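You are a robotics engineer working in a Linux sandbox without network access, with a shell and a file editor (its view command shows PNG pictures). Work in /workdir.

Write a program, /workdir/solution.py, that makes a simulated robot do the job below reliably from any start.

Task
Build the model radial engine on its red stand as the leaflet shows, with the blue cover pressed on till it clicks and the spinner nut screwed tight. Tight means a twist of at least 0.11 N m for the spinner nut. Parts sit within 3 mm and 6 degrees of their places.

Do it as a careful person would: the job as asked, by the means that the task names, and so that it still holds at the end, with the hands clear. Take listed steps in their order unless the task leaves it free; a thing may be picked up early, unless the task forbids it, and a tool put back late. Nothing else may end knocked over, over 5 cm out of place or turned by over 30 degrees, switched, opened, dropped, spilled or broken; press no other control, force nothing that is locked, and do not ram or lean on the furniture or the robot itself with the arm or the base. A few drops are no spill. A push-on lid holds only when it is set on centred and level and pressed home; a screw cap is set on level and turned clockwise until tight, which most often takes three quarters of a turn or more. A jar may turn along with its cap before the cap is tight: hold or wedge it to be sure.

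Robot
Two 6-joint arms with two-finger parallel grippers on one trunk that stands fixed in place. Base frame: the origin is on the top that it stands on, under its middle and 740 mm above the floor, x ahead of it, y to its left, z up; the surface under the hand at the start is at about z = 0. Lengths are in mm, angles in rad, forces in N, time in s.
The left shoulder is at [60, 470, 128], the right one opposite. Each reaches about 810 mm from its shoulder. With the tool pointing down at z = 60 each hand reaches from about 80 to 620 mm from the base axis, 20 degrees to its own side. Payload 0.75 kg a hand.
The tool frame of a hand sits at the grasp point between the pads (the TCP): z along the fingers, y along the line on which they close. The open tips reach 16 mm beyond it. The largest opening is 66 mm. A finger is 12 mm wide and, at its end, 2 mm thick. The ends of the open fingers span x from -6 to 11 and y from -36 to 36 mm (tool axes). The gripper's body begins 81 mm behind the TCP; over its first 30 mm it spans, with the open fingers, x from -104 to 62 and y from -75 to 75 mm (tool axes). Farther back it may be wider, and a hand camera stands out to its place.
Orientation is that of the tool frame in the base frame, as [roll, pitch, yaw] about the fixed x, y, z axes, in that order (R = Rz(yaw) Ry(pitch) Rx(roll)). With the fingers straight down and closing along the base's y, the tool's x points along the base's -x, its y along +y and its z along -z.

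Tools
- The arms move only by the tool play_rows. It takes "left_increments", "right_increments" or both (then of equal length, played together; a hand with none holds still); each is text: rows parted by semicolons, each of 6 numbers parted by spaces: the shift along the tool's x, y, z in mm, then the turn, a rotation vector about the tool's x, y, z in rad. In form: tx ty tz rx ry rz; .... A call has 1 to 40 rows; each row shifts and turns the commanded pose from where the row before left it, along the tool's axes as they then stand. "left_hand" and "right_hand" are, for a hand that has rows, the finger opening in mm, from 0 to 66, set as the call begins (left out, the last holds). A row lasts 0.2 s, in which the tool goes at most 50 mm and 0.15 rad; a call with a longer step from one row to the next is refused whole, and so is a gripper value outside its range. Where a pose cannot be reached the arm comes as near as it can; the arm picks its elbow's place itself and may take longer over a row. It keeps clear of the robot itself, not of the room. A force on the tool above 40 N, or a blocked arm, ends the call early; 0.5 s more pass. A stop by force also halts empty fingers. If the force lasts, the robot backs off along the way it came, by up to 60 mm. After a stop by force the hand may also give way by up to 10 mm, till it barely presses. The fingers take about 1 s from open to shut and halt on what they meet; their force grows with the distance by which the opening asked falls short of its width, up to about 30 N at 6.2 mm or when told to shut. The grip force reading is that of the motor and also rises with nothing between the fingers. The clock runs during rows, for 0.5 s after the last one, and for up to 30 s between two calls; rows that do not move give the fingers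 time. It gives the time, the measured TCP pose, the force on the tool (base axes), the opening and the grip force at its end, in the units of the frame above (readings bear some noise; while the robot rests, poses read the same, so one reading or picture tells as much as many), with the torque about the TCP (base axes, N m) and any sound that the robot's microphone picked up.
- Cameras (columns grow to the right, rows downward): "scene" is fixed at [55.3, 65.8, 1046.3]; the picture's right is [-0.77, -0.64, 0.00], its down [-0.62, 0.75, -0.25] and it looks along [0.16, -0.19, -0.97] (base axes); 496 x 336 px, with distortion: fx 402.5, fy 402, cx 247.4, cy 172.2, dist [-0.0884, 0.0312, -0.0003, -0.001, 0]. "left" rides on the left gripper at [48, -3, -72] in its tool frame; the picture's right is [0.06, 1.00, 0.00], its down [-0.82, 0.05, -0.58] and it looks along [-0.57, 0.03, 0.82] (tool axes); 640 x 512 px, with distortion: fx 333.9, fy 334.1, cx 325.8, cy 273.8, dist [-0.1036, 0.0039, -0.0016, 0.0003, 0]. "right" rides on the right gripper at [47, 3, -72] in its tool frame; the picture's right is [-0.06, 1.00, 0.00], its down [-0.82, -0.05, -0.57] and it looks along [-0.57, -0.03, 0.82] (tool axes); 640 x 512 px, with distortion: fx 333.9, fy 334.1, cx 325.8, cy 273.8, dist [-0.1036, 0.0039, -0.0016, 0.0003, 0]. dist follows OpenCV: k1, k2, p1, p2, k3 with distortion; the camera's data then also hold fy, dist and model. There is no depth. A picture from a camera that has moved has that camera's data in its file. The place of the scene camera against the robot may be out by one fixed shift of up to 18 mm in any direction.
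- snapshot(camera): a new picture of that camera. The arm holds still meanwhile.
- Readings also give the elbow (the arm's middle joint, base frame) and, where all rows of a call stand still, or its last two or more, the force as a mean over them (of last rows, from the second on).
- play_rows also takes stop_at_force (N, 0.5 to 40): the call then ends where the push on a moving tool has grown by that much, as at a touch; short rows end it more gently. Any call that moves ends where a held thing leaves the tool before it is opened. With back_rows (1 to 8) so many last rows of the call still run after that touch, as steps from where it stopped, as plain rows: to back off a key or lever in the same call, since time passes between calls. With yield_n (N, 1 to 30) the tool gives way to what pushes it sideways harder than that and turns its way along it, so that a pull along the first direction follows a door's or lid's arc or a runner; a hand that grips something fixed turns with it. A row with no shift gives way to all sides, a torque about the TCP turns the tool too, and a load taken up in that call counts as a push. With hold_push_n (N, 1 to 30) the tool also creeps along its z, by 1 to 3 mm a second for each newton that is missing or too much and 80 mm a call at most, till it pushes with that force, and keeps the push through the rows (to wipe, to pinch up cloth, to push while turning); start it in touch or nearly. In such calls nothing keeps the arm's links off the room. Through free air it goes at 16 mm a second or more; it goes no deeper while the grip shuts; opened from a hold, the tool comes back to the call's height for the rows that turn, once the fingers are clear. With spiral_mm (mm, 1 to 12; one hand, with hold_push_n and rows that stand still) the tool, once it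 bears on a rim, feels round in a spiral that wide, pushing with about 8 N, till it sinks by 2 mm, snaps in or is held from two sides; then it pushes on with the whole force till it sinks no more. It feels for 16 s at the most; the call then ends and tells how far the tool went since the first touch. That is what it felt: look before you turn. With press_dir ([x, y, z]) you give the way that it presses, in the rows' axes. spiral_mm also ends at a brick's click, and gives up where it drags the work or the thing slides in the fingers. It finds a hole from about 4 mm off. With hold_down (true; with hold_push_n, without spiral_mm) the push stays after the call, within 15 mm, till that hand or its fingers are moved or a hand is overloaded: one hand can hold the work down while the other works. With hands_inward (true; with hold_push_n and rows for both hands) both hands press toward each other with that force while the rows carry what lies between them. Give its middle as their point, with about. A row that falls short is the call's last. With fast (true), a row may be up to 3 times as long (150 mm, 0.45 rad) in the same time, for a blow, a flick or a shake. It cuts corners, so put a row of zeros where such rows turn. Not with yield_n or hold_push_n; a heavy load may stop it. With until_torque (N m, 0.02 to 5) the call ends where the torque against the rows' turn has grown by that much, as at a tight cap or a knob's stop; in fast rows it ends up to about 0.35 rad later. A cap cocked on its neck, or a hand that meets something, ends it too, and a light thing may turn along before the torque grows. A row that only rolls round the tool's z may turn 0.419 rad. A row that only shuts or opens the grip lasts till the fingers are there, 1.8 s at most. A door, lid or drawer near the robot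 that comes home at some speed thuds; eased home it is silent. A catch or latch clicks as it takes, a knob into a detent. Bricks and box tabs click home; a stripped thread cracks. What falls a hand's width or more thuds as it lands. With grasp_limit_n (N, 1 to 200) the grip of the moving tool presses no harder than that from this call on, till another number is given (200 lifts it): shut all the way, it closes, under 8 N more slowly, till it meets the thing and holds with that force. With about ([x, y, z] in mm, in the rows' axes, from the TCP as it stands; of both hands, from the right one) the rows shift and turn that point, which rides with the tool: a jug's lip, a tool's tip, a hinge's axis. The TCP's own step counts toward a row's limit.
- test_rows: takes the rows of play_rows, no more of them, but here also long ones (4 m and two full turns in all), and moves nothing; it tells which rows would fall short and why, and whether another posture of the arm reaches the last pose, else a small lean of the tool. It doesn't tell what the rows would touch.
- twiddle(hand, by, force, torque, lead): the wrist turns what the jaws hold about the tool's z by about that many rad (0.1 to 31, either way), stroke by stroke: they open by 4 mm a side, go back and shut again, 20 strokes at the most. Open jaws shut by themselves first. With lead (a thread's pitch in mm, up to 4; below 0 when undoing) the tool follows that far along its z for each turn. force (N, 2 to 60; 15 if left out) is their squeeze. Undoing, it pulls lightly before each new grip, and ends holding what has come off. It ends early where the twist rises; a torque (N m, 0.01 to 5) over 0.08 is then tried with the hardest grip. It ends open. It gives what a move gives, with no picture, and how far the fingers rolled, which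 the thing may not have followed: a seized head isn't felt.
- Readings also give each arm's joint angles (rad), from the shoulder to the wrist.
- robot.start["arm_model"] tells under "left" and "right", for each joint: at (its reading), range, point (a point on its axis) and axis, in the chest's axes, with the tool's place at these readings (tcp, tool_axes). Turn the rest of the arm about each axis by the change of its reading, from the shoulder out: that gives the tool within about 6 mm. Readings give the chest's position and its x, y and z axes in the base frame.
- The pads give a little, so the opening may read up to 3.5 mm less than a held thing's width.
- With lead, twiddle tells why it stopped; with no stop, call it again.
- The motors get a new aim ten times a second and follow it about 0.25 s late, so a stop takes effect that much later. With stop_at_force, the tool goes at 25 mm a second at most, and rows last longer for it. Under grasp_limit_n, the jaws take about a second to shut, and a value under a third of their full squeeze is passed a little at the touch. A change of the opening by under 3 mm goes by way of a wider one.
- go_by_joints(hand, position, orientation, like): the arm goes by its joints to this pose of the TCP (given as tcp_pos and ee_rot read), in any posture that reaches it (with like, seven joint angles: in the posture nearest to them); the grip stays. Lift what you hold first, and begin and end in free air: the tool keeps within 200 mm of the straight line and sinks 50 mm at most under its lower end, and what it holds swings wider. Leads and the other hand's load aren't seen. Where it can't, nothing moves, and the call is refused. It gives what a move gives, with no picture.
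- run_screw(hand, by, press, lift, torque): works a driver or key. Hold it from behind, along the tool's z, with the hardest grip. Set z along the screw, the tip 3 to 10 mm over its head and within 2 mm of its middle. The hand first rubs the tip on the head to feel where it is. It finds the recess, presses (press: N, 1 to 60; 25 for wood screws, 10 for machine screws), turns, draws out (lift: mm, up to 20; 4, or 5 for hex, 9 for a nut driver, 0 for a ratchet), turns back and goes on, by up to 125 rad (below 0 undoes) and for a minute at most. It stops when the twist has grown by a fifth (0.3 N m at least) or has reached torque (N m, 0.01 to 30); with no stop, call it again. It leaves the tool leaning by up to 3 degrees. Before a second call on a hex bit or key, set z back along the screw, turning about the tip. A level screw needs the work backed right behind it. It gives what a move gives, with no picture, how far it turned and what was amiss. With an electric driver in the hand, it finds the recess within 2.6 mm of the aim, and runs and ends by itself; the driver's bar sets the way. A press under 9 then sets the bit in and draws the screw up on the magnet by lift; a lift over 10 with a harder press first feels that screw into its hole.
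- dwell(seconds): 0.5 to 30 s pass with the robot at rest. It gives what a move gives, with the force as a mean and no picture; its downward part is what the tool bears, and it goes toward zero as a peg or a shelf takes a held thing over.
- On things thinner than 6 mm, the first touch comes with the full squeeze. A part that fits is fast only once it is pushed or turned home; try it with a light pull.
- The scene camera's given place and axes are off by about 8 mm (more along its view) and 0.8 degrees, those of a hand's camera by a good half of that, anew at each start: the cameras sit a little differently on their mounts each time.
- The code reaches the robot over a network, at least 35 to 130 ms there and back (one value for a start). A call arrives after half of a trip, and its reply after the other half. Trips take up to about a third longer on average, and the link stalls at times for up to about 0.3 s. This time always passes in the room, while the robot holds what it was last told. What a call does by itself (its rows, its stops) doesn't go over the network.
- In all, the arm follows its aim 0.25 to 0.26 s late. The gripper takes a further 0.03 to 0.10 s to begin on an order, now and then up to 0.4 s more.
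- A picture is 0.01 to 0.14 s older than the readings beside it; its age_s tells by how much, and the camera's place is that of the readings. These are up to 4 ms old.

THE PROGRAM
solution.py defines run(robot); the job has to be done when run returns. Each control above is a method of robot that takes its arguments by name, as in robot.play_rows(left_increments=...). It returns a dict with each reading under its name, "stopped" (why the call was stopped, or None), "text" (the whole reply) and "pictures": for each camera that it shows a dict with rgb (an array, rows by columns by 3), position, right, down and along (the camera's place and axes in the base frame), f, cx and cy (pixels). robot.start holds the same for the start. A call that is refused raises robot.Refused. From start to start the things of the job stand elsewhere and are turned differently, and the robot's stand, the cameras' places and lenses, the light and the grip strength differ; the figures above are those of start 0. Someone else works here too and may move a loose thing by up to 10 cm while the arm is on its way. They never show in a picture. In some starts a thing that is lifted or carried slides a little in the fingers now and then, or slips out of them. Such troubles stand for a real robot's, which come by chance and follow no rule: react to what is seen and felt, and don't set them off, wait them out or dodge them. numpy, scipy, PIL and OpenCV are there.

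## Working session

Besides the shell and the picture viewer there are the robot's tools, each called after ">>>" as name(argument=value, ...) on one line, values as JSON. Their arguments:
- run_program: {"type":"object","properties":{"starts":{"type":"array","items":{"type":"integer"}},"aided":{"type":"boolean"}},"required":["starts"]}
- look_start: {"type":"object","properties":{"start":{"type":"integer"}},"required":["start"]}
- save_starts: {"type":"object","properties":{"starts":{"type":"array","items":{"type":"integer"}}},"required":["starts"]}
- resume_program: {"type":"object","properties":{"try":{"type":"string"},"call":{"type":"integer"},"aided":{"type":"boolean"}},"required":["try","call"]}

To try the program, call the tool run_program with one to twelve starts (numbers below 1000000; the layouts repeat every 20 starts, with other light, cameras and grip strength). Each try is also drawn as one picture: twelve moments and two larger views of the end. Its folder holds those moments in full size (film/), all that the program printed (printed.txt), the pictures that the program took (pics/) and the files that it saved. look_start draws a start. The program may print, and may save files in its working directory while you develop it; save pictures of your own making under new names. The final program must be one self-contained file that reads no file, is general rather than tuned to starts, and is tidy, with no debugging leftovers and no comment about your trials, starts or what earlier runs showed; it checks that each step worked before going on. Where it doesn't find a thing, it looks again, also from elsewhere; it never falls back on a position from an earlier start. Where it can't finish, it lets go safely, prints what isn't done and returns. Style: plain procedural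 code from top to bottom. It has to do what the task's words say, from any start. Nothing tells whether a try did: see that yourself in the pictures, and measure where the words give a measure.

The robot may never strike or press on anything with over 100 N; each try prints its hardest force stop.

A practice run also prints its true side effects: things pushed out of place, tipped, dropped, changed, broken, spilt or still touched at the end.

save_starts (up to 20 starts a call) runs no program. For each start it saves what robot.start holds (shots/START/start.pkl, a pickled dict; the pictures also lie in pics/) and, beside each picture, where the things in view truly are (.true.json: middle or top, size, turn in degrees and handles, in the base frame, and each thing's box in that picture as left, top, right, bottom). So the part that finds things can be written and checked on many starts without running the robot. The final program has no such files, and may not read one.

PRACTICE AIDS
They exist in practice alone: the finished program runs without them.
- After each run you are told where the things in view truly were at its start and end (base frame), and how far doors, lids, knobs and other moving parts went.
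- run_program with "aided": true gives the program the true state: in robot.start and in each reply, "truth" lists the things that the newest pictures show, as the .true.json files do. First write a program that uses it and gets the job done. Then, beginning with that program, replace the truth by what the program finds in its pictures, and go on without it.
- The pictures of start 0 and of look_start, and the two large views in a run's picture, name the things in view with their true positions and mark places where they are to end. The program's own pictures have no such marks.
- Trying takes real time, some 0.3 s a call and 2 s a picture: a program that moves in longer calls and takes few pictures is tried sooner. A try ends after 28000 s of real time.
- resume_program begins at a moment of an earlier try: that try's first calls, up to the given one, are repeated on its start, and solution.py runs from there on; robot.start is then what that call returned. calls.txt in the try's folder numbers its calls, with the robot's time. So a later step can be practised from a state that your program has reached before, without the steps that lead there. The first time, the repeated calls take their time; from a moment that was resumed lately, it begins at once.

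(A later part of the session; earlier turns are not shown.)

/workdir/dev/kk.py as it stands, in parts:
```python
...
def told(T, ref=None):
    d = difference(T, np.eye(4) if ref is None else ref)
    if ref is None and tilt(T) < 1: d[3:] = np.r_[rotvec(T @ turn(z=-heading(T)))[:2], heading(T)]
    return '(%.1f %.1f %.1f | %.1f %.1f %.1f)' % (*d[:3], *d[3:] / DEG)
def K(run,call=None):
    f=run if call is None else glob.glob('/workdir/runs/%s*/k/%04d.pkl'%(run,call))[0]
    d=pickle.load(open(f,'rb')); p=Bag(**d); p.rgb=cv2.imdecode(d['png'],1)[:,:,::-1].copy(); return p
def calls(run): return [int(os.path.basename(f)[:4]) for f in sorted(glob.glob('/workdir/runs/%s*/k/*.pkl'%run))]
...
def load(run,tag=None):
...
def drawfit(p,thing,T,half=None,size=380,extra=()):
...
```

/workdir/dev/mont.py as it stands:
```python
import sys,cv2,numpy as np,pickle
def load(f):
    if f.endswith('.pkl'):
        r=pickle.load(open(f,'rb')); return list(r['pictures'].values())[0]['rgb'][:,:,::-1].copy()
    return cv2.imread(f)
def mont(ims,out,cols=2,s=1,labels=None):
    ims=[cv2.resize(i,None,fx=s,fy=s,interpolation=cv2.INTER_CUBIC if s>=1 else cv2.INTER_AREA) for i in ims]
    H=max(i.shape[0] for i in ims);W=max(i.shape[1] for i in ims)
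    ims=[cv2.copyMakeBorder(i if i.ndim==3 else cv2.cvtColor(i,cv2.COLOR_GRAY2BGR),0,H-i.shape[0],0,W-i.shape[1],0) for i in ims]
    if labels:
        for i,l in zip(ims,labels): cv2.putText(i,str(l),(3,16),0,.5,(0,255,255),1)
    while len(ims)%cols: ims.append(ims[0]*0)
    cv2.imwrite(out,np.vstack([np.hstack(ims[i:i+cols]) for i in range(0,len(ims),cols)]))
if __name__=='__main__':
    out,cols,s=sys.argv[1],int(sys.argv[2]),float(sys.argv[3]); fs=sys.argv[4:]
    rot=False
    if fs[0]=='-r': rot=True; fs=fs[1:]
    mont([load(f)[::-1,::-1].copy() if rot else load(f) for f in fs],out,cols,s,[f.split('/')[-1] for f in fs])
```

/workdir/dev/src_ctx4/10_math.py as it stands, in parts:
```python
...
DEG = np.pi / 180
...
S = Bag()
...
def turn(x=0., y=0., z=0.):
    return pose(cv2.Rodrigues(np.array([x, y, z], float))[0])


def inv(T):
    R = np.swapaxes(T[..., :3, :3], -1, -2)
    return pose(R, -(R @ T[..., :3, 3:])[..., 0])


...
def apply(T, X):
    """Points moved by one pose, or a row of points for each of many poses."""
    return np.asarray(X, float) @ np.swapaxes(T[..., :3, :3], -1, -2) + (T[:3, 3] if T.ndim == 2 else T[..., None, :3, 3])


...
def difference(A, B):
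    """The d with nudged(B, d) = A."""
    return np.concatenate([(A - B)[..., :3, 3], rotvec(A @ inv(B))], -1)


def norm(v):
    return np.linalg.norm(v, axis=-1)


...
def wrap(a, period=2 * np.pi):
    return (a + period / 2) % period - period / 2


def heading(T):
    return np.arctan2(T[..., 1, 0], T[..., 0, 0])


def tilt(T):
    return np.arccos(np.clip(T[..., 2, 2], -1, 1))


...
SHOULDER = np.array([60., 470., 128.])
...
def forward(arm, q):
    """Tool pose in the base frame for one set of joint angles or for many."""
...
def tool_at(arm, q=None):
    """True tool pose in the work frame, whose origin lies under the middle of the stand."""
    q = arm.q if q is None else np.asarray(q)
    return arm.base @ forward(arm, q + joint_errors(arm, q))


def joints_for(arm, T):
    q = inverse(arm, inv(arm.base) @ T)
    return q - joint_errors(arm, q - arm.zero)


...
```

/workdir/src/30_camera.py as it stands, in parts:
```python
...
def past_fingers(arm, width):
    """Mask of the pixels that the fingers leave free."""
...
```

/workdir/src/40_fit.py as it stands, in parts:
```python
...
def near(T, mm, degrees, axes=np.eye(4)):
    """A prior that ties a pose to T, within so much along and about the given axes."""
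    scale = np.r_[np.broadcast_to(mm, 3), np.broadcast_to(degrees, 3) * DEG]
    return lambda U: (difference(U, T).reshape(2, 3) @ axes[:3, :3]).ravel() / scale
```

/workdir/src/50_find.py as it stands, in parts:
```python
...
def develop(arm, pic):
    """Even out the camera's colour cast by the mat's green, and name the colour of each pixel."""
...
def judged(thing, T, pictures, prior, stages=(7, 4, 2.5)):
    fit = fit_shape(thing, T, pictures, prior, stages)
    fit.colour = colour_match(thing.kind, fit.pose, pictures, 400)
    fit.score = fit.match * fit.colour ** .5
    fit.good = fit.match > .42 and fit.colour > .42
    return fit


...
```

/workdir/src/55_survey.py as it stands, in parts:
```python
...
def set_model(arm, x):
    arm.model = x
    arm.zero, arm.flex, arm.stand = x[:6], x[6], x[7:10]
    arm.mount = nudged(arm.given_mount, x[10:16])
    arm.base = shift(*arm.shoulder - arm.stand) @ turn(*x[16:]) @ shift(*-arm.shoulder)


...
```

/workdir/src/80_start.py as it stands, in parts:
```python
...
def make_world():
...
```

```bash
cd /workdir; cat > /tmp/g.py <<'E'
from kk import *
np.set_printoptions(precision=1, suppress=True, linewidth=190, formatter={'float':lambda v:'%5.1f'%v})
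out=pickle.load(open('/workdir/runs/016_start41/out.pkl','rb'))
arm=Bag(shoulder=SHOULDER)
for k,v in out.items():
    v=np.array(v); print(k, 'dt',np.diff(v[:,12]).mean())
    for i,r in enumerate(v):
        print('  lag',(r[:6]-r[6:12])*1e3,' ',difference(forward(arm,r[:6]),forward(arm,r[6:12]))*[1,1,1,1e3,1e3,1e3])
E
./py /tmp/g.py
```

```text
same dt 0.8272727272727273
  lag [  5.1   6.3  10.3  -2.8   7.8  -0.5]   [ -0.5   3.9  -6.8  17.4  17.2   6.0]
  lag [  4.6   5.4  11.5  -2.2   5.5  -1.2]   [ -0.5   3.7  -6.7  16.2  15.6   6.0]
  lag [  4.5   6.3   9.9  -2.2   6.3  -1.2]   [ -0.4   3.5  -6.6  16.2  15.6   6.0]
  lag [  4.4   7.1   7.9  -2.2   7.4  -1.3]   [ -0.3   3.3  -6.4  16.2  15.6   6.0]
  lag [  4.2   7.2   7.8  -1.9   6.4  -1.5]   [ -0.2   3.1  -6.4  15.6  14.8   6.0]
  lag [  4.1   7.5   7.1  -1.9   6.9  -1.6]   [ -0.2   3.0  -6.3  15.6  14.8   6.0]
  lag [  4.1   8.3   5.8  -2.2   7.3   0.4]   [ -0.1   2.8  -6.3  15.6  14.8   4.0]
  lag [  4.3   7.4   6.8  -4.2   6.6   1.0]   [ -0.4   2.7  -6.2  14.0  16.0   3.7]
  lag [  4.2   7.7   6.0  -4.1   7.1   0.9]   [ -0.4   2.6  -6.1  14.0  16.0   3.7]
  lag [  4.0   8.0   5.5  -4.1   7.3   0.7]   [ -0.4   2.5  -6.1  14.0  16.0   3.7]
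  lag [  3.8   7.1   7.2  -3.5   4.7   0.4]   [ -0.3   2.4  -6.1  12.8  14.4   3.7]
  lag [  3.6   7.7   6.5  -3.5   4.7   0.2]   [ -0.3   2.2  -6.2  12.8  14.4   3.7]
ramp dt 0.8478260869565217
  lag [  3.6   7.7   6.5  -3.5   4.7   0.2]   [ -0.3   2.2  -6.2  12.8  14.4   3.7]
  lag [  3.8   8.5   5.0  -5.5   3.4  -1.6]   [ -0.2   1.5  -6.1   9.8  14.9   5.6]
  lag [  2.2   9.4   4.1   1.6   1.9  -2.9]   [  0.7   1.5  -6.1  12.8   8.4   5.1]
  lag [  2.2   9.4   4.8  -0.4  -0.8  -4.9]   [  0.6   0.9  -6.3   9.7   9.0   7.0]
  lag [  1.7  10.4   3.8  -1.6  -0.5  -2.6]   [  0.3   0.5  -6.4   9.4   9.9   4.3]
  lag [  1.7  10.1   4.6  -3.9  -3.1  -2.6]   [  0.2  -0.1  -6.5   6.4  10.4   4.2]
  lag [  2.5  10.4   4.1  -0.0   0.8   0.1]   [  0.7   1.2  -6.5  12.0   9.3   2.4]
  lag [  1.6  10.0   4.2  -0.1   3.5   1.6]   [ -0.0   1.3  -6.5  14.1  10.8   0.2]
  lag [  1.8  10.1   4.3   0.9   5.0   4.0]   [  0.0   1.8  -6.6  16.4  10.9  -1.9]
  lag [  1.7  10.4   3.8   2.9   7.2   5.9]   [  0.1   2.2  -6.7  19.5  10.3  -3.8]
  lag [  1.4   9.7   5.4   4.5  -0.0  -1.3]   [  0.9   1.5  -6.6  14.5   5.9   2.6]
  lag [  0.9  11.1   3.8   3.4   2.4   0.7]   [  0.4   1.2  -6.9  15.9   7.9   0.2]
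  lag [  0.9  11.5   3.6   0.1   4.8   1.8]   [ -0.3   1.2  -7.1  16.0  12.0  -0.6]
  lag [  0.8  11.3   4.3   2.1   6.4   3.6]   [ -0.3   1.7  -7.3  19.1  11.4  -2.6]
  lag [  0.7  10.4   6.0   3.0  -2.2  -2.2]   [  0.6   0.8  -7.1  12.8   6.6   2.6]
  lag [  0.5  10.2   7.3   5.0  -1.3  -0.4]   [  0.5   1.3  -7.5  15.9   6.1   0.7]
  lag [  0.3  10.5   7.0   2.7   1.6   1.3]   [ -0.2   1.4  -7.6  16.9   9.4  -1.0]
  lag [  0.2  10.8   6.5   4.7   3.8   3.1]   [ -0.1   1.8  -7.7  20.0   8.8  -2.9]
  lag [  1.0  12.1   5.1   4.5  -0.0  -1.4]   [  0.8   1.2  -7.8  16.1   7.2   2.3]
  lag [  0.9  10.6   6.7  -0.7  -2.0  -2.9]   [ -0.0   0.5  -7.5  11.2  10.3   3.7]
  lag [  0.9  11.4   5.6  -2.9  -2.7   0.1]   [ -0.1  -0.0  -7.5   9.6  11.1   0.8]
  lag [  1.0  10.8   6.9  -5.2  -5.4   0.2]   [ -0.3  -0.5  -7.6   6.5  11.7   0.8]
  lag [  1.2  12.2   5.6   1.2   2.2  -1.4]   [  0.1   1.3  -8.0  16.4  11.5   2.6]
  lag [  1.0  12.5   4.8  -0.8   0.7  -3.5]   [ -0.0   0.6  -7.9  13.3  12.0   4.6]
wrist dt 0.8600000000000004
  lag [  1.0  11.4   5.8  -3.8  -2.1  -2.3]   [ -0.3   0.0  -7.6   9.2  12.5   3.3]
  lag [  0.2  12.8   4.1   5.0  10.9   3.2]   [ -0.6   2.5  -8.1  25.4  12.8  -2.7]
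  lag [  0.5  12.9   4.3  -5.7  -6.6  -2.5]   [ -0.0  -1.4  -7.7   4.5  11.1   2.8]
  lag [  0.5  12.6   4.2   3.4   9.5   2.7]   [ -0.6   2.2  -8.0  23.2  13.1  -2.1]
  lag [  0.4  12.3   5.3  -9.4  -2.9   1.0]   [ -1.2  -1.1  -7.9   6.0  16.3  -0.5]
  lag [  0.9  13.4   3.8   5.5   7.7   4.7]   [  0.2   2.2  -8.2  23.7  10.3  -3.7]
  lag [  0.3  11.8   8.4  -2.8 -14.2  -0.6]   [  0.7  -1.6  -8.3   3.0   6.0   0.1]
  lag [  0.5  14.1   4.9   6.8  10.3   2.0]   [ -0.2   2.8  -9.0  27.6  12.4  -1.4]
  lag [  0.4  14.3   4.2  -4.6  -3.6  -3.9]   [ -0.2  -0.9  -8.5   8.5  13.1   4.1]
  lag [  0.3  13.3   6.2   4.8   3.0   1.3]   [  0.1   1.6  -8.8  20.9   9.9  -1.0]
  lag [  0.1  13.1   6.9  -5.6  -2.2  -2.0]   [ -1.0  -0.4  -8.8  10.3  15.5   2.2]
  lag [  0.3  14.4   4.3   3.1  14.8   4.5]   [ -1.3   2.9  -9.1  28.9  17.6  -3.8]
  lag [  0.2  13.3   5.8  -7.9  -2.0   0.5]   [ -1.2  -0.8  -8.6   8.8  16.7  -0.2]
  lag [  0.8  13.6   5.6   3.3   5.1   7.0]   [ -0.1   1.8  -8.8  22.1  11.4  -6.1]
  lag [ -0.0  13.3   6.2  -6.0  -9.2  -0.2]   [ -0.2  -1.7  -8.5   4.5  11.1  -0.2]
  lag [  0.6  13.5   6.3   6.2   3.2   4.3]   [  0.4   1.9  -8.9  22.5   8.7  -3.7]
down dt 1.2222222222222223
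  lag [  0.2  13.8   5.6  -3.0  -2.4  -5.4]   [ -0.4  -0.3  -8.7  10.8  13.4   5.5]
  lag [  0.4   8.0   5.2  -3.1  -0.3  -5.2]   [ -0.7   0.2  -5.8   7.7  10.9   5.6]
  lag [  0.8   5.8   5.8  -2.8  -0.4   1.9]   [ -0.6   0.6  -4.8   7.3   8.9  -1.0]
  lag [  0.7   4.1   6.6  -3.3   1.6   2.7]   [ -1.2   1.0  -4.3   8.0   9.8  -1.7]
  lag [  0.2   4.6   4.2  -2.2   3.9   0.7]   [ -1.2   0.9  -3.8   8.8   9.4  -0.3]
  lag [  0.6   3.8   4.4  -3.1   3.3   2.1]   [ -1.2   1.0  -3.5   7.4   9.3  -1.2]
  lag [  1.2   2.4   5.3  -3.2   3.9   1.6]   [ -1.1   1.5  -3.1   7.4   9.5  -0.0]
  lag [  1.4   2.8   5.4  -4.5   4.2   1.8]   [ -1.3   1.4  -3.3   7.3  11.0   0.1]
  lag [  1.8   3.8   7.9  -4.0   2.1   3.7]   [ -1.2   1.7  -4.6   8.9  11.3  -1.5]
  lag [  1.5   2.9   7.0  -3.9  -0.1   3.2]   [ -0.9   1.2  -3.8   5.7   8.8  -1.4]
  lag [  1.8   2.6   5.4  -4.4  -0.3   3.5]   [ -0.6   0.9  -3.1   3.7   8.0  -1.4]
  lag [  1.3   7.2   7.1  -3.1   0.1   2.3]   [ -0.9   1.2  -6.0   9.8  11.1  -0.7]
  lag [  1.3   2.0   7.6  -3.1   0.8   2.3]   [ -1.1   1.5  -3.5   6.6   8.7  -0.7]
  lag [  1.0   3.2   4.0  -2.1   3.7   1.7]   [ -0.9   1.3  -3.0   7.4   8.2  -0.3]
  lag [  1.6   0.8   8.6  -3.9   0.0   2.4]   [ -1.2   1.6  -3.2   5.3   8.7  -0.4]
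  lag [  1.1   2.3   7.2  -3.0   0.4   1.5]   [ -1.1   1.4  -3.5   6.1   8.3  -0.0]
  lag [  1.4   3.9   5.8  -3.5   2.1   1.9]   [ -1.1   1.4  -3.9   7.3   9.9  -0.0]
  lag [  1.7   3.2   8.5  -3.6   0.0   2.2]   [ -1.1   1.7  -4.4   7.3   9.9  -0.0]
  lag [  2.0   5.2   8.6  -3.8  -1.1   2.5]   [ -0.9   1.6  -5.4   7.9  10.7  -0.0]
wrist rows dt 1.026666666666667
  lag [  1.5   5.6   9.2  -2.0  -3.6  -0.6]   [ -0.6   1.3  -5.7   7.6   8.5   2.1]
  lag [  0.9   7.2   6.7   4.6   6.9  -1.0]   [ -0.7   3.1  -5.9  19.1   9.2   1.6]
  lag [  1.4   7.4   5.9  -6.4   1.8   2.4]   [ -1.5   1.0  -5.7   8.3  14.2  -0.2]
  lag [  0.7   8.6   4.7   1.8   5.5   1.3]   [ -0.8   2.1  -6.0  16.1  10.1  -0.7]
  lag [  1.3   8.0   6.0   0.3   5.1  -3.0]   [ -0.9   2.3  -6.0  15.0  11.6   4.5]
  lag [  1.2   8.1   5.3   5.4   5.5   6.0]   [ -0.1   2.8  -5.9  18.8   6.9  -5.2]
  lag [  1.3   7.4  10.6  -3.6 -11.3  -2.7]   [ -0.2   0.1  -6.9   2.8   7.1   3.8]
  lag [  1.1   8.1   9.9   2.1   2.0   4.6]   [ -0.9   2.7  -7.3  17.5  10.3  -3.6]
  lag [  1.5   8.3  10.0  -7.2  -6.3  -1.6]   [ -1.2   0.4  -7.3   4.9  13.1   3.6]
  lag [  0.3   9.1   9.0   0.2   5.6   3.2]   [ -1.8   2.6  -7.6  19.1  14.1  -2.7]
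  lag [  1.3   8.9   9.9  -2.1  -7.7   1.0]   [ -0.3   0.7  -7.5   7.6   8.5   0.1]
  lag [  0.6   9.6   8.4   4.9   8.0   3.4]   [ -1.2   3.5  -7.7  23.8  11.9  -3.1]
  lag [  0.6   9.0  10.5  -1.0  -2.8  -3.8]   [ -1.1   1.5  -7.8  12.2  11.2   4.3]
  lag [  1.2   9.4   7.8   5.0   6.7   6.0]   [ -0.7   3.4  -7.4  22.5  10.4  -5.1]
  lag [  0.2  10.0   8.1  -1.6 -10.8  -4.2]   [  0.0  -0.4  -7.4   4.3   5.9   4.0]
  lag [  1.1   9.7   8.7   1.2   5.6   2.7]   [ -1.3   2.9  -7.8  19.9  13.5  -1.6]
down rows dt 1.026666666666667
  lag [ -0.2   4.1   8.5   3.6  -3.5   0.9]   [ -0.3   1.4  -4.7   9.5   2.8  -1.7]
  lag [ -0.4   3.9   6.6   3.1  -0.3   0.7]   [ -0.6   1.4  -4.1  10.0   3.8  -1.5]
  lag [ -0.9   2.9   6.6   3.4   3.0   0.0]   [ -1.2   1.8  -3.7  12.0   5.0  -1.3]
  lag [ -0.3   2.9   7.0   2.8   0.6   0.5]   [ -0.8   1.7  -3.7  10.0   4.2  -1.2]
  lag [ -0.8  -0.5   8.6   3.5  -3.5  -0.2]   [ -0.6   1.3  -2.4   5.7   0.1  -1.2]
  lag [ -0.4   7.4   6.8   2.4   0.7   2.1]   [ -0.9   1.6  -5.9  13.3   7.1  -2.8]
  lag [ -0.8   1.7   7.6   3.6  -2.2   1.4]   [ -0.6   1.3  -3.2   7.8   1.4  -2.8]
  lag [ -0.4   5.7   8.3   2.4   0.1   1.7]   [ -1.1   1.9  -5.5  12.8   6.7  -2.6]
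  lag [ -1.3   2.4   8.8   4.2   0.5   0.3]   [ -1.3   1.9  -4.0  11.8   3.8  -2.4]
  lag [ -1.0  -2.2  10.0   3.1  -3.6   0.9]   [ -1.0   1.4  -1.9   5.3   0.1  -2.5]
  lag [ -1.9   3.2   9.9   3.3  -2.4  -0.4]   [ -1.6   1.4  -4.7  10.4   4.0  -2.2]
  lag [ -1.6   0.7  11.8   3.3  -5.8  -0.2]   [ -1.3   1.3  -3.9   7.2   1.5  -2.2]
  lag [ -1.5   3.4  11.7   2.1  -1.3   0.0]   [ -2.0   2.0  -5.3  12.2   6.8  -2.0]
  lag [ -2.3  -0.6  13.3   3.9  -1.4  -1.3]   [ -2.3   2.2  -3.7  11.2   4.0  -1.8]
  lag [ -1.9   0.1  13.8   3.9  -6.6  -1.1]   [ -1.6   1.6  -4.2   8.1   1.5  -1.8]
  lag [ -0.9   7.7  10.3   0.2   1.0   0.8]   [ -2.3   2.3  -7.1  15.1  11.4  -1.7]
```

```bash
cd /workdir
for r in 41 52 56; do echo == $r; grep "in hand" runs/013_start$r/dbg.txt | awk '{ if ($0 ~ /\) 0\.[0-4]/) print }' | cut -c1-100 | head -40; done; grep -h "TROUBLE\|GIVEN" runs/013_*/dbg.txt
```

```text
== 41
[40   92]    in hand (1.1 0.2 1.0 | -0.6 -4.2 -0.7) 0.39 0.74 w 9.0
[42   96]    in hand (-0.6 0.8 0.2 | -2.8 -2.7 -1.1) 0.37 0.70 w 9.0
== 52
[97  183]    in hand (-0.9 -0.1 0.8 | -0.8 -1.3 -0.2) 0.49 0.91 w 21.8
[100  186]    in hand (0.7 0.1 -0.6 | -0.3 1.1 0.2) 0.48 0.91 w 21.8
[266  434]    in hand (0.4 0.0 -0.3 | -0.5 0.5 -0.2) 0.49 0.76 w 21.8
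[282  460]    in hand (0.6 0.0 -0.9 | -1.6 1.1 -0.1) 0.49 0.82 w 22.1
[289  468]    in hand (-0.6 -0.1 0.6 | 0.7 -1.6 0.0) 0.45 0.88 w 22.1
[292  470]    in hand (0.1 -0.0 0.3 | 0.7 -2.2 0.4) 0.46 0.88 w 22.1
[299  479]    in hand (-0.1 0.0 -0.4 | -0.7 2.1 -0.4) 0.44 0.88 w 22.1
[302  482]    in hand (-0.0 -0.0 -0.0 | 0.0 -0.1 0.0) 0.45 0.88 w 22.1
[311  492]    in hand (-0.0 0.1 -0.1 | -0.3 -0.1 -0.1) 0.45 0.88 w 22.1
[314  495]    in hand (-0.0 0.0 0.0 | -0.0 -0.0 -0.0) 0.47 0.88 w 22.1
[323  506]    in hand (0.2 -0.0 0.0 | 0.1 -0.1 0.0) 0.48 0.89 w 22.1
[335  519]    in hand (0.4 0.0 -0.3 | -0.0 -1.8 0.0) 0.49 0.89 w 22.1
[338  522]    in hand (-0.3 -0.1 0.2 | 0.3 1.7 -0.0) 0.49 0.87 w 22.1
[347  533]    in hand (0.0 0.1 -0.1 | -0.5 -0.2 0.0) 0.48 0.87 w 22.1
[350  536]    in hand (-0.0 0.0 0.2 | -0.1 0.1 -0.1) 0.49 0.89 w 22.1
[362  549]    in hand (0.0 0.0 0.0 | -0.1 0.1 0.0) 0.49 0.88 w 22.1
[371  560]    in hand (0.0 -0.0 0.0 | 0.2 0.0 0.0) 0.49 0.88 w 22.1
[379  568]    in hand (0.1 0.0 -0.3 | -0.1 -0.1 -0.1) 0.47 0.89 w 22.1
== 56
[125  227]    in hand (-1.3 0.5 -0.6 | 0.9 0.7 -1.2) 0.49 0.78 w 22.0
[127  236]    in hand (-0.5 -0.2 0.5 | -0.3 -0.6 -0.2) 0.49 0.88 w 22.0
[129  238]    in hand (0.9 0.1 -0.8 | 0.6 1.3 0.4) 0.49 0.89 w 22.0
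[135  244]    in hand (-0.2 -0.0 0.2 | -0.8 -0.4 -0.1) 0.49 0.89 w 22.0
[182  330]    in hand (2.9 0.3 4.3 | 4.0 8.1 -2.8) 0.36 0.85 w 21.9
[396  637] TROUBLE the ignition ring slipped out of the fingers
[433  731] TROUBLE the ignition ring is nowhere to be seen
[471  812] TROUBLE the ignition ring is nowhere to be seen
[507  896] TROUBLE the ignition ring is nowhere to be seen
[544  986] TROUBLE the ignition ring is nowhere to be seen
[582 1077] TROUBLE the ignition ring is nowhere to be seen
[619 1163] TROUBLE the ignition ring is nowhere to be seen
[655 1250] TROUBLE the ignition ring is nowhere to be seen
[691 1339] TROUBLE the ignition ring is nowhere to be seen
[691 1339] GIVEN UP the ignition ring could not be fitted
[384  576] TROUBLE no free way for the left hand
[384  576] TROUBLE no free way for the left hand
[384  576] TROUBLE no free way for the left hand
[384  576] TROUBLE no free way for the left hand
[384  576] TROUBLE no free way for the left hand
[384  576] TROUBLE no free way for the left hand
[384  576] TROUBLE no free way for the left hand
[384  576] TROUBLE no free way for the left hand
[384  576] TROUBLE no free way for the left hand
[384  576] GIVEN UP the finned cylinder could not be fitted
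[111  204] TROUBLE the finned cylinder is not where it was
[187  337] TROUBLE the finned cylinder did not stay on the engine
[223  425] TROUBLE the finned cylinder is nowhere to be seen
[326  633] TROUBLE no free way for the left hand
[326  633] GIVEN UP no free way for the left hand
```

```bash
cd /workdir; cat >> dev/kk.py <<'E'
def restore(p,when='before'):
    """world and arm as they were at a kept picture; develops it"""
    if not hasattr(S,'kinds'): make_world()
    for t,d in zip(S.things,getattr(p,when)): vars(t).update({k:(v.copy() if isinstance(v,np.ndarray) else v) for k,v in d.items()})
    side=1 if p.arm=='left' else -1
    arm=Bag(name=p.arm,side=side,shoulder=SHOULDER*[1,side,1],drift=np.zeros(6),given_mount=p.given,lens=Bag(K=p.K,dist=p.dist,size=(512,640)),green=p.green,q=p.q,width=p.width)
    set_model(arm,p.model); arm.drift=joints_for(arm,p.camera@inv(arm.mount))-p.q
    arm.load=([t for t in S.things if t.held] or [None])[0]
    p.free=past_fingers(arm,p.width); rgb=p.rgb; develop(arm,p); p.rgb=rgb
    S.arms=[arm]
    return arm
E
cat > /tmp/g.py <<'E'
from kk import *
ims=[];lab=[]
for run,c in (('013_start41',40),('013_start41',44),('013_start52',282),('013_start52',299),('013_start52',347),('013_start56',182)):
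    p=K(run,c); arm=restore(p,'after'); t=arm.load
    ims.append(drawfit(p,t,t.pose,size=480)); lab.append('%s %d'%(run[-2:],c))
mont(ims,'/workdir/v/a.png',3,1,lab)
E
./py /tmp/g.py; sed -n '/^\[27[0-9] /,/^\[31[0-9] /p' runs/013_start52/dbg.txt | cut -c1-170 | grep -v engine
```

```text
[271  441]    place finned cylinder (-11.1 -50.8 57.8 | 3.2 -0.3 -102.3) moved (-0.4 0.5 -1.2 | 2.8 0.6 -0.2) 0.66 0.89 T:+0 -0 -1 z59 y-102 t2 E0 1 1
[271  441]    ON finned cylinder (-0.6 -0.1 0.7 | -0.5 3.2 0.2)
[271  441] STATE cylinder 3 cpu 33
[271  441] MOVE left finned cylinder (-21.1 152.0 23.0 | 0.0 -0.0 129.6) seat 1.0 grip (-11.1 0.0 11.0 | 0.0 0.0 180.0)
[273  446]    place finned cylinder (-21.6 152.1 23.5 | 0.1 1.6 129.6) moved (-0.5 0.1 0.5 | 0.1 1.6 -0.0) 0.61 0.89 T:-1 +0 -0 z25 y130 t0 E0 1 1
[276  451]    at grip [-0.63 -0.3   0.98]
[277  452]    shut 22.1 32.7
[280  456]    in hand (-1.2 0.3 0.6 | 0.2 -0.7 0.6) 0.52 0.85 w 22.1
[282  460]    in hand (0.6 0.0 -0.9 | -1.6 1.1 -0.1) 0.49 0.82 w 22.1
[284  462]    in hand (-2.4 0.0 3.7 | 0.5 -4.7 -0.1) 0.51 0.85 w 22.1
[287  466]    over gate [-0.14 -0.04 23.4 ]
[288  468]    by arm [ 0.74 -0.92 16.64]
[289  468]    in hand (-0.6 -0.1 0.6 | 0.7 -1.6 0.0) 0.45 0.88 w 22.1
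[289  468]    gate 19 [ 1.52 -1.92 16.55] T:-3 +1 +4 z79 y157 t3 E0 1 1
[292  470]    in hand (0.1 -0.0 0.3 | 0.7 -2.2 0.4) 0.46 0.88 w 22.1
[297  477]    over gate [-0.16 -0.05 21.67]
[298  479]    by arm [ 0.95 -1.16 18.22]
[299  479]    in hand (-0.1 0.0 -0.4 | -0.7 2.1 -0.4) 0.44 0.88 w 22.1
[299  479]    gate 19 [ 1.13 -0.68 17.4 ] T:-3 +1 +4 z81 y156 t7 E0 1 1
[302  482]    in hand (-0.0 -0.0 -0.0 | 0.0 -0.1 0.0) 0.45 0.88 w 22.1
[309  490] unsettled [-0.12 -0.38  1.42] [0.16 0.78 0.04]
[309  490]    over gate [-0.69  0.76 21.08]
[310  492]    by arm [ 0.22 -0.96 17.65]
```

View /workdir/v/a.png

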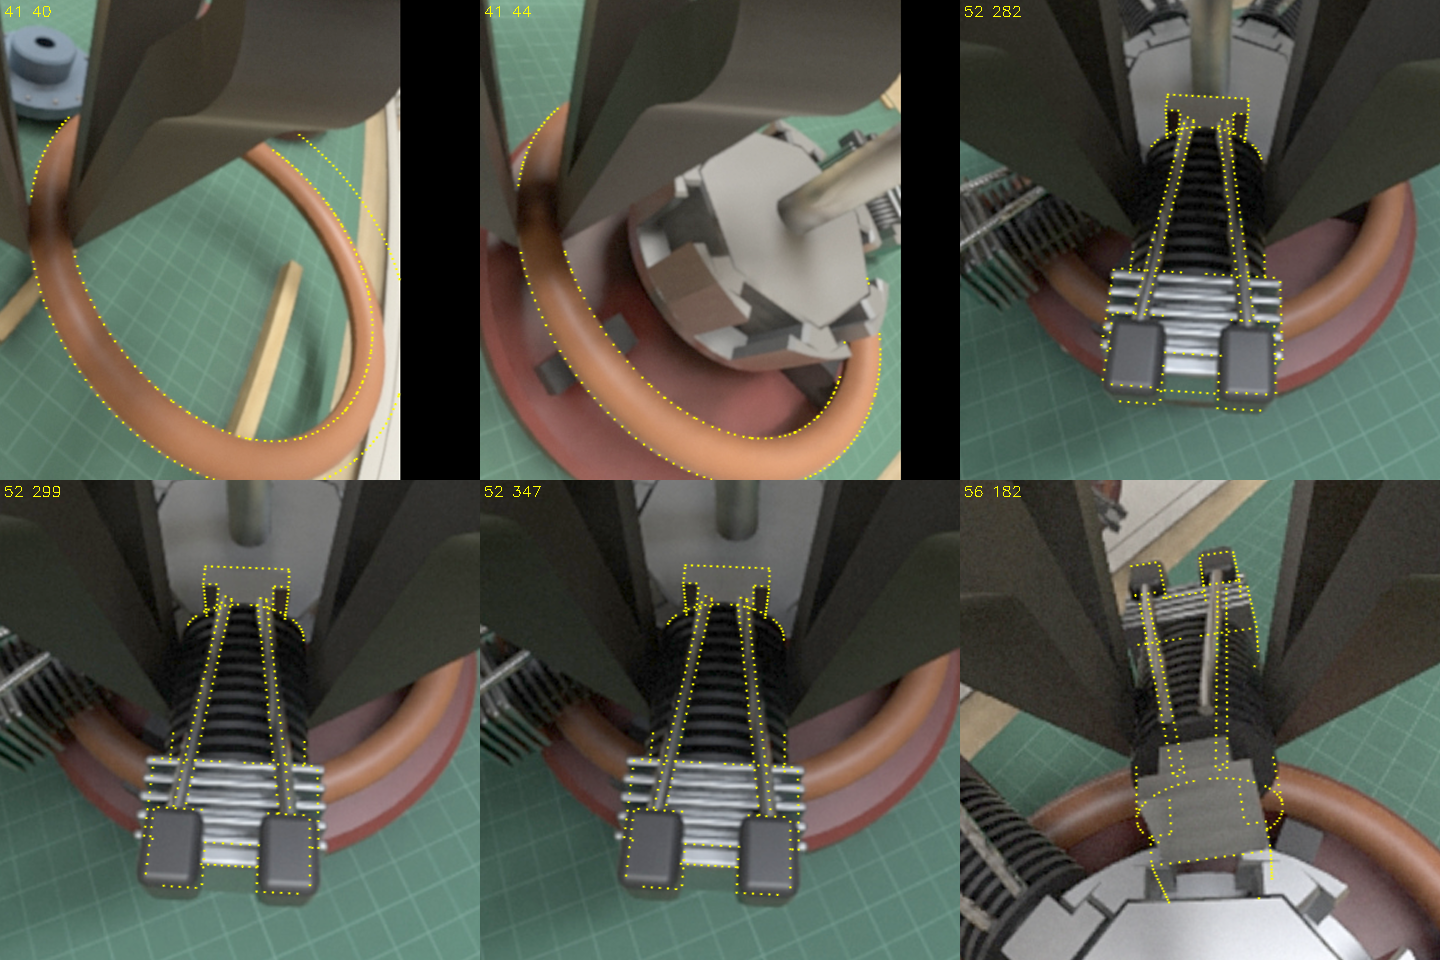

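```bash
cd /workdir; sed -n '/^\[15[0-9] /,/^\[18[7-9] /p' runs/013_start56/dbg.txt | cut -c1-170 | grep -v engine; grep -h MOVE runs/013_*/dbg.txt | cut -c1-190; sed -n '/^\[33[0-9] /,/^\[39[6-9] /p' runs/013_start41/dbg.txt | cut -c1-170 | grep -v engine
```

```text
[151  269]    in hand (-0.2 0.2 -1.7 | 1.1 2.1 0.7) 0.53 0.78 w 22.3
[153  276]    in hand (0.3 0.0 -0.4 | -0.1 0.3 -0.1) 0.52 0.76 w 22.3
[159  283]    place finned cylinder (-80.5 91.2 23.2 | -0.3 0.3 -149.8) moved (-0.3 1.6 0.2 | -0.3 0.3 0.3) 0.63 0.84 T:-1 -0 -0 z25 y-150 t0 E0 0 0
[159  283] MOVE right finned cylinder (-80.5 91.2 23.2 | -0.3 0.3 -149.8) seat 0.1 grip (-3.4 0.0 10.5 | 0.0 8.0 0.0)
[162  296]    place finned cylinder (-80.4 91.2 23.5 | -0.1 -0.1 -149.8) moved (0.1 0.0 0.3 | 0.2 -0.4 0.1) 0.66 0.89 T:-1 -0 -0 z25 y-150 t0 E0 0 0
[164  299]    at grip [ 0.2  -0.66 -0.07]
[165  301]    shut 22.3 23.7
[168  305]    in hand (3.6 -0.3 0.8 | 1.8 0.0 0.9) 0.57 0.82 w 22.3
[171  318]    in hand (-0.2 -0.1 0.3 | 0.0 -0.1 0.1) 0.60 0.93 w 22.3
[173  319]    in hand (3.0 0.1 -2.9 | 0.2 7.5 0.4) 0.54 0.90 w 22.3
[180  328] unsettled [ 1.83  2.47 -0.56] [ 0.76 -0.43 -0.93]
[180  328]    over gate [-1.83 -2.47 23.06]
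[181  330]    by arm [ 1.39 -1.72 15.41]
[182  330]    in hand (2.9 0.3 4.3 | 4.0 8.1 -2.8) 0.36 0.85 w 21.9
[182  330]    gate 19 [-2.32 -1.17 14.43] T:+3 -5 -1 z69 y-50 t19 E0 0 0
[183  333]    down [ 1.78 -1.12 -3.58]
[31   63] MOVE right exhaust ring (29.1 -195.7 17.2 | -0.0 0.0 -3.8) seat 0.4 grip (-3.1 -58.2 14.8 | 10.0 0.0 180.0)
[58  121] MOVE left finned cylinder (-133.3 318.8 12.0 | -0.0 0.0 -131.3) seat 0.5 grip (-4.9 1.9 10.8 | -10.0 -0.0 0.0)
[85  169] MOVE left finned cylinder (-219.6 208.3 12.0 | -0.0 -0.0 -73.8) seat 0.1 grip (-3.4 0.0 10.5 | 0.0 8.0 0.0)
[111  212] MOVE left finned cylinder (-200.3 143.6 16.1 | 2.8 -10.5 -161.8) seat 0.6 grip (-6.5 -2.0 11.2 | 9.9 -8.1 -1.4)
[140  261] MOVE left finned cylinder (-0.5 195.8 23.0 | -0.0 -0.0 98.3) seat 0.1 grip (-3.4 0.0 10.5 | 0.0 8.0 0.0)
[173  308] MOVE left finned cylinder (-11.2 51.6 59.1 | -6.0 -0.6 103.2) seat 0.1 grip (-3.4 0.0 10.5 | 0.0 8.0 0.0)
[213  356] MOVE left finned cylinder (89.5 153.1 23.0 | -0.0 -0.0 -70.7) seat 0.5 grip (-4.9 -1.9 10.8 | 10.0 -0.0 -0.0)
[252  412] MOVE left finned cylinder (-1.2 127.3 23.0 | 0.0 0.0 165.3) seat 0.2 grip (-2.0 0.0 9.7 | 0.0 16.0 0.0)
[303  480] MOVE left finned cylinder (99.6 302.7 12.0 | 0.0 -0.0 -40.4) seat 0.9 grip (-11.1 0.0 11.0 | 0.0 0.0 180.0)
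[329  528] MOVE right blue cover (-80.0 -136.2 18.0 | 0.0 0.0 -4.0) seat 1.4 grip (8.4 0.0 26.7 | 0.0 20.0 0.0)
[371  595] MOVE right ignition ring (-83.9 -232.3 17.5 | -0.0 0.0 -3.6) seat 1.0 grip (8.4 0.0 18.7 | 0.0 20.0 0.0)
[33   68] MOVE right exhaust ring (28.5 -196.1 17.6 | -0.0 -0.0 -1.8) seat 0.3 grip (3.1 -58.2 14.8 | 10.0 -0.0 -0.0)
[65  136] MOVE left finned cylinder (-170.8 277.5 23.0 | -0.0 -0.0 -70.0) seat 0.7 grip (-4.9 1.9 10.8 | -10.0 -0.0 0.0)
[138  231] MOVE left finned cylinder (59.6 124.8 23.0 | 0.0 -0.0 97.2) seat 0.1 grip (-3.4 0.0 10.5 | 0.0 8.0 0.0)
[167  273] MOVE right finned cylinder (-168.8 139.1 23.0 | 0.0 0.0 30.6) seat 1.2 grip (-6.5 -2.0 11.2 | 9.9 -8.1 -1.4)
[211  338] MOVE left finned cylinder (-94.4 208.4 23.0 | 0.0 0.0 161.9) seat 0.1 grip (-3.4 0.0 10.5 | 0.0 8.0 0.0)
[242  396] MOVE left finned cylinder (65.1 236.9 23.0 | 0.0 -0.0 -90.2) seat 1.0 grip (-6.5 -2.0 11.2 | 9.9 -8.1 -1.4)
[271  441] MOVE left finned cylinder (-21.1 152.0 23.0 | 0.0 -0.0 129.6) seat 1.0 grip (-11.1 0.0 11.0 | 0.0 0.0 180.0)
[384  576] MOVE left finned cylinder (-218.8 69.1 12.2 | -80.6 -47.5 47.5) park (-140.0 0.0 23.0 | 0.0 0.0 -60.0) 4.4 grip (0.0 -10.3 12.7 | 50.0 -0.0 90.0)
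[384  576] MOVE left finned cylinder (-218.8 69.1 12.2 | -80.6 -47.5 47.5) park (-140.0 0.0 23.0 | 0.0 0.0 -60.0) 4.4 grip (0.0 -10.3 12.7 | 50.0 -0.0 90.0)
[384  576] MOVE left finned cylinder (-218.8 69.1 12.2 | -80.6 -47.5 47.5) park (-140.0 0.0 23.0 | 0.0 0.0 -60.0) 4.4 grip (0.0 -10.3 12.7 | 50.0 -0.0 90.0)
[384  576] MOVE left finned cylinder (-218.8 69.1 12.2 | -80.6 -47.5 47.5) park (-140.0 0.0 23.0 | 0.0 0.0 -60.0) 4.4 grip (0.0 -10.3 12.7 | 50.0 -0.0 90.0)
[384  576] MOVE left finned cylinder (-218.8 69.1 12.2 | -80.6 -47.5 47.5) park (-140.0 0.0 23.0 | 0.0 0.0 -60.0) 4.4 grip (0.0 -10.3 12.7 | 50.0 -0.0 90.0)
[384  576] MOVE left finned cylinder (-218.8 69.1 12.2 | -80.6 -47.5 47.5) park (-140.0 0.0 23.0 | 0.0 0.0 -60.0) 4.4 grip (0.0 -10.3 12.7 | 50.0 -0.0 90.0)
[384  576] MOVE left finned cylinder (-218.8 69.1 12.2 | -80.6 -47.5 47.5) park (-140.0 0.0 23.0 | 0.0 0.0 -60.0) 4.4 grip (0.0 -10.3 12.7 | 50.0 -0.0 90.0)
[384  576] MOVE left finned cylinder (-218.8 69.1 12.2 | -80.6 -47.5 47.5) park (-140.0 0.0 23.0 | 0.0 0.0 -60.0) 4.4 grip (0.0 -10.3 12.7 | 50.0 -0.0 90.0)
[384  576] MOVE left finned cylinder (-218.8 69.1 12.2 | -80.6 -47.5 47.5) park (-140.0 0.0 23.0 | 0.0 0.0 -60.0) 4.4 grip (0.0 -10.3 12.7 | 50.0 -0.0 90.0)
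[31   62] MOVE right exhaust ring (28.4 -196.9 17.8 | 0.0 -0.0 -0.7) seat 0.3 grip (3.1 -58.2 14.8 | 10.0 -0.0 -0.0)
[82  150] MOVE right finned cylinder (-214.1 57.3 12.0 | 0.0 -0.0 107.2) seat 0.5 grip (-4.9 -1.9 10.8 | 10.0 -0.0 -0.0)
[108  194] MOVE left finned cylinder (32.6 176.9 23.0 | 0.0 -0.0 -145.5) seat 0.5 grip (-4.9 1.9 10.8 | -10.0 -0.0 0.0)
[117  213] MOVE left finned cylinder (22.9 247.9 23.0 | 0.0 0.0 -126.0) seat 0.5 grip (-4.9 1.9 10.8 | -10.0 -0.0 0.0)
[140  252] MOVE left finned cylinder (13.9 314.4 12.0 | -0.0 -0.0 -33.7) park (-80.0 90.0 23.0 | 0.0 0.0 -150.0) 1.6 grip (-3.4 0.0 10.5 | 0.0 8.0 0.0)
[159  283] MOVE right finned cylinder (-80.5 91.2 23.2 | -0.3 0.3 -149.8) seat 0.1 grip (-3.4 0.0 10.5 | 0.0 8.0 0.0)
[257  515] MOVE left finned cylinder (-130.8 244.8 23.0 | 0.0 -0.0 -1.9) park (-80.0 90.0 23.0 | 0.0 0.0 150.0) 1.6 grip (-3.4 0.0 10.5 | 0.0 8.0 0.0)
[276  550] MOVE right finned cylinder (-80.6 91.3 21.9 | 1.0 2.5 149.6) seat 0.1 grip (-3.4 0.0 10.5 | 0.0 8.0 0.0)
[316  614] MOVE left finned cylinder (99.5 308.3 12.0 | 0.0 -0.0 -19.6) seat 0.1 grip (-3.4 0.0 10.5 | 0.0 8.0 0.0)
[332  538]    place blue cover (-80.1 -136.0 18.5 | -0.0 0.0 25.5) moved (-0.1 0.3 0.5 | -0.0 0.0 -0.5) 0.63 0.98 T:+0 -0 -0 z28 y-90 t0 E0 0 0
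[335  543]    at grip [-0.69 -0.72  0.24]
[336  544]    shut 30.2 32.6
[339  548]    in hand (-0.1 0.0 -1.0 | 0.1 0.2 0.1) 0.61 0.92 w 30.2
[342  558]    in hand (0.0 0.0 -0.0 | 0.1 0.2 -0.0) 0.54 0.73 w 30.4
[344  560]    in hand (-0.0 -0.0 0.0 | -0.2 -0.0 0.8) 0.54 0.77 w 30.4
[351  569] unsettled [-0.5  -0.39  2.23] [0.05 0.66 0.05]
[351  569]    over gate [ 0.5   0.39 69.27]
[352  570]    by arm [ 0.17 -0.61 58.53]
[353  570]    in hand (0.0 -0.0 -0.1 | -0.2 -0.1 0.5) 0.57 0.78 w 30.4
[353  570]    gate 68 [-3.53 -2.04 59.02] T:+0 +0 -1 z135 y95 t1 E0 0 0
[355  572]    in hand (0.1 0.1 -0.1 | -0.2 0.1 0.1) 0.59 0.77 w 30.4
[362  582] unsettled [0.12 0.64 0.82] [-0.29 -0.12 -0.3 ]
[362  582]    over gate [-0.12 -0.64 41.68]
[363  583]    by arm [ 2.14  0.07 32.14]
[364  583]    in hand (0.0 -0.0 0.1 | -0.0 0.2 0.2) 0.57 0.77 w 30.4
[364  583]    gate 39 [-1.49 -1.32 31.86] T:-0 +0 -1 z108 y95 t1 E0 0 0
[367  589]    reply play_rows None {'heard': 'snap'}
[367  589]    click at 6
[367  589]    down [2.28 0.06 0.83]
[371  595]    place blue cover (0.2 -0.2 68.7 | 0.1 -0.1 -151.1) moved (-3.5 -1.2 0.8 | 0.7 -0.9 -0.7) 0.49 0.91 T:-0 +0 -2 z77 y96 t0 E0 0 0
[371  595]    ON blue cover (1.0 0.4 0.8 | 0.0 0.0 -0.4)
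[371  595] STATE ignition 0 cpu 42
[371  595] MOVE right ignition ring (-83.9 -232.3 17.5 | -0.0 0.0 -3.6) seat 1.0 grip (8.4 0.0 18.7 | 0.0 20.0 0.0)
[373  602]    place ignition ring (-84.3 -231.9 18.7 | 2.2 1.3 56.2) moved (-0.4 0.4 1.3 | 2.1 1.3 -0.2) 0.61 0.75 T:+0 +0 -0 z23 y-90 t0 E0 0 0
[377  609]    at grip [-0.49  0.03  0.71]
[378  610]    shut 43.5 33.2
[381  614]    in hand (1.1 0.1 -1.3 | -0.6 1.8 0.4) 0.60 0.81 w 43.5
[383  622]    in hand (-2.6 0.2 3.5 | 0.0 -0.3 0.1) 0.54 0.78 w 43.4
[385  623]    in hand (-0.0 -0.1 -0.0 | 0.2 0.0 0.1) 0.58 0.78 w 43.4
[391  631]    over gate [ 0.27 -0.22 63.99]
[392  633]    by arm [-0.15 -1.6  50.74]
[393  633]    in hand (0.1 0.0 -0.2 | -0.2 0.1 0.9) 0.58 0.76 w 43.4
[393  633]    gate 61 [-3.13 -2.7  50.63] T:-1 +0 -1 z129 y68 t2 E0 0 0
[395  636]    in hand (0.5 -0.2 -0.0 | -0.3 3.9 0.1) 0.55 0.74 w 43.4
[396  637]    reply play_rows stopped in row 3 (right hand): the held thing left the tool; the commanded pose is now the measured one {'stopped in row 3 (right hand)': 't
```

```bash
cd /workdir; cat >> dev/kk.py <<'E'
def true_off(p,kind,T,C):
    c=apply(T,kind.middle); same=[(np.array(t['centre'])-C,t['yaw'],t['tilt']) for t in p.truth if t['name']==kind.name]
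    if not same: return None
    x,yaw,tl=min(same,key=lambda s:norm(s[0]-c)); return x-c,wrap(yaw-heading(T)/DEG,360),tl
def C_of(run):
    for c in calls(run)[:12]:
        for t in K(run,c).truth:
            if t['name']=='engine project board': return np.r_[t['centre'][:2],0]+[38,0,0]
E
cat > /tmp/g.py <<'E'
from kk import *
make_world()
for run in ('013_start41','013_start52','013_start56'):
    C=C_of(run); last=None
    for c in calls(run):
        d=Bag(**pickle.load(open('/workdir/runs/%s/k/%04d.pkl'%(run,c),'rb')))
        for t,a in zip(S.things,d.after):
            if a['held']:
                o=true_off(d,t.kind,a['pose'],C)
                if o is None: continue
                tool=d.camera@inv(d.mount)
                e=o[0]@tool[:3,:3]
                if norm(e)>1.6 or abs(o[2]-tilt(a['pose'])/DEG)>3.5: print(run[-2:],c,t.kind.name[:8],'err(tool)',e,'yaw %.0f'%o[1],'tilt true',o[2],'fit %.1f'%(tilt(a['pose'])/DEG),'in hand',told(a['in_hand']@turn(x=np.pi)))
E
./py /tmp/g.py
```

```text
41 40 exhaust  err(tool) [0.13 1.98 5.28] yaw -41 tilt true 6 fit 4.3 in hand (4.7 -54.5 26.0 | -11.2 -4.0 -0.7)
41 42 exhaust  err(tool) [0.46 1.57 4.95] yaw -42 tilt true 7 fit 4.1 in hand (4.1 -53.7 26.2 | -14.0 -6.5 -1.5)
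41 205 finned c err(tool) [-0.9   0.01  1.35] yaw -1 tilt true 3 fit 0.8 in hand (-2.7 0.1 10.2 | -1.2 -5.9 179.9)
41 324 finned c err(tool) [ 1.91 -0.25 -3.44] yaw 0 tilt true 0 fit 4.7 in hand (9.0 0.4 14.5 | 2.4 -4.8 1.3)
52 60 exhaust  err(tool) [ 0.81 -1.29  1.17] yaw 117 tilt true 1 fit 1.8 in hand (1.0 54.4 24.3 | 10.7 -1.8 179.9)
52 284 finned c err(tool) [ 2.45 -0.19 -2.64] yaw 0 tilt true 1 fit 4.5 in hand (9.2 0.4 14.1 | -0.3 -4.2 0.1)
52 289 finned c err(tool) [ 3.06  0.08 -3.81] yaw 0 tilt true 3 fit 1.8 in hand (8.6 0.3 14.6 | 0.4 -5.7 0.1)
52 292 finned c err(tool) [ 2.77 -0.05 -3.78] yaw 1 tilt true 5 fit 2.4 in hand (8.7 0.3 14.9 | 1.2 -8.0 0.4)
52 299 finned c err(tool) [ 3.23 -0.18 -3.41] yaw 1 tilt true 7 fit 1.7 in hand (8.6 0.3 14.5 | 0.4 -5.9 0.1)
52 302 finned c err(tool) [ 2.98  0.01 -3.72] yaw 0 tilt true 5 fit 0.2 in hand (8.6 0.3 14.5 | 0.4 -6.0 0.1)
52 311 finned c err(tool) [ 3.26 -0.53 -3.28] yaw -0 tilt true 4 fit 1.1 in hand (8.6 0.3 14.4 | 0.1 -6.1 0.1)
52 314 finned c err(tool) [ 2.83 -0.19 -3.89] yaw 0 tilt true 5 fit 0.2 in hand (8.6 0.3 14.4 | 0.1 -6.1 0.0)
52 323 finned c err(tool) [ 2.86 -0.29 -3.66] yaw -0 tilt true 4 fit 1.2 in hand (8.8 0.3 14.4 | 0.2 -6.3 0.0)
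52 326 finned c err(tool) [ 2.86 -0.02 -3.03] yaw -0 tilt true 5 fit 0.4 in hand (8.8 0.2 14.6 | 0.4 -6.1 0.1)
52 335 finned c err(tool) [ 2.79 -0.01 -3.49] yaw -0 tilt true 5 fit 1.6 in hand (9.2 0.3 14.4 | 0.3 -7.9 0.1)
52 338 finned c err(tool) [ 2.79 -0.5  -3.12] yaw 0 tilt true 6 fit 1.5 in hand (8.9 0.2 14.5 | 0.6 -6.2 0.0)
52 347 finned c err(tool) [ 2.49 -0.09 -3.37] yaw 1 tilt true 5 fit 1.5 in hand (8.9 0.3 14.4 | 0.1 -6.4 0.1)
52 350 finned c err(tool) [ 2.54 -0.68 -3.51] yaw 0 tilt true 5 fit 0.8 in hand (8.9 0.3 14.6 | 0.0 -6.3 0.0)
52 359 finned c err(tool) [ 3.04 -0.02 -3.39] yaw -0 tilt true 4 fit 0.8 in hand (8.9 0.3 14.4 | 0.1 -6.4 0.0)
52 362 finned c err(tool) [ 2.9  -0.06 -2.92] yaw -0 tilt true 4 fit 0.3 in hand (8.9 0.3 14.4 | 0.1 -6.3 0.0)
52 371 finned c err(tool) [ 2.25 -0.54 -2.97] yaw 0 tilt true 5 fit 0.4 in hand (8.9 0.3 14.5 | 0.3 -6.3 0.0)
52 374 finned c err(tool) [ 2.31 -0.17 -3.24] yaw 1 tilt true 5 fit 1.6 in hand (9.3 0.3 14.5 | 0.2 -7.9 0.1)
52 379 finned c err(tool) [ 2.36  0.09 -3.22] yaw 1 tilt true 6 fit 0.6 in hand (9.4 0.3 14.1 | 0.1 -8.0 0.1)
56 46 exhaust  err(tool) [ 0.59 -1.27 -1.16] yaw 99 tilt true 0 fit 0.2 in hand (1.1 54.2 26.4 | 11.4 0.1 179.9)
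56 65 exhaust  err(tool) [ 0.35 -1.    1.79] yaw 99 tilt true 1 fit 2.7 in hand (0.9 54.3 25.1 | 11.0 -1.7 179.3)
56 173 finned c err(tool) [-2.57 -0.99  3.38] yaw 1 tilt true 2 fit 7.7 in hand (1.3 -0.2 7.9 | 2.2 -0.6 -178.9)
56 182 finned c err(tool) [-5.64 -0.74  1.01] yaw -2 tilt true 19 fit 8.9 in hand (4.2 0.1 12.2 | 6.3 7.3 178.6)
```

```bash
cd /workdir; cat > /tmp/g.py <<'E'
from kk import *
ims=[];lab=[]
for run,c,w in (('013_start56',173,'before'),('013_start41',73,'after'),('013_start52',284,'before'),('013_start41',149,'after')):
    p=K(run,c); arm=restore(p,w); t=arm.load
    T=tool_at(arm)@t.in_hand
    f=judged(t,T,[p],near(T,(1,.6,1),2,tool_at(arm)),(4,2.5))
    ims.append(drawfit(p,t,f.pose,size=700,half=135)); lab.append('%s %d %.2f'%(run[-2:],c,f.match))
mont(ims,'/workdir/v/a.png',2,1,lab)
E
./py /tmp/g.py
```

```text
(no output)
```

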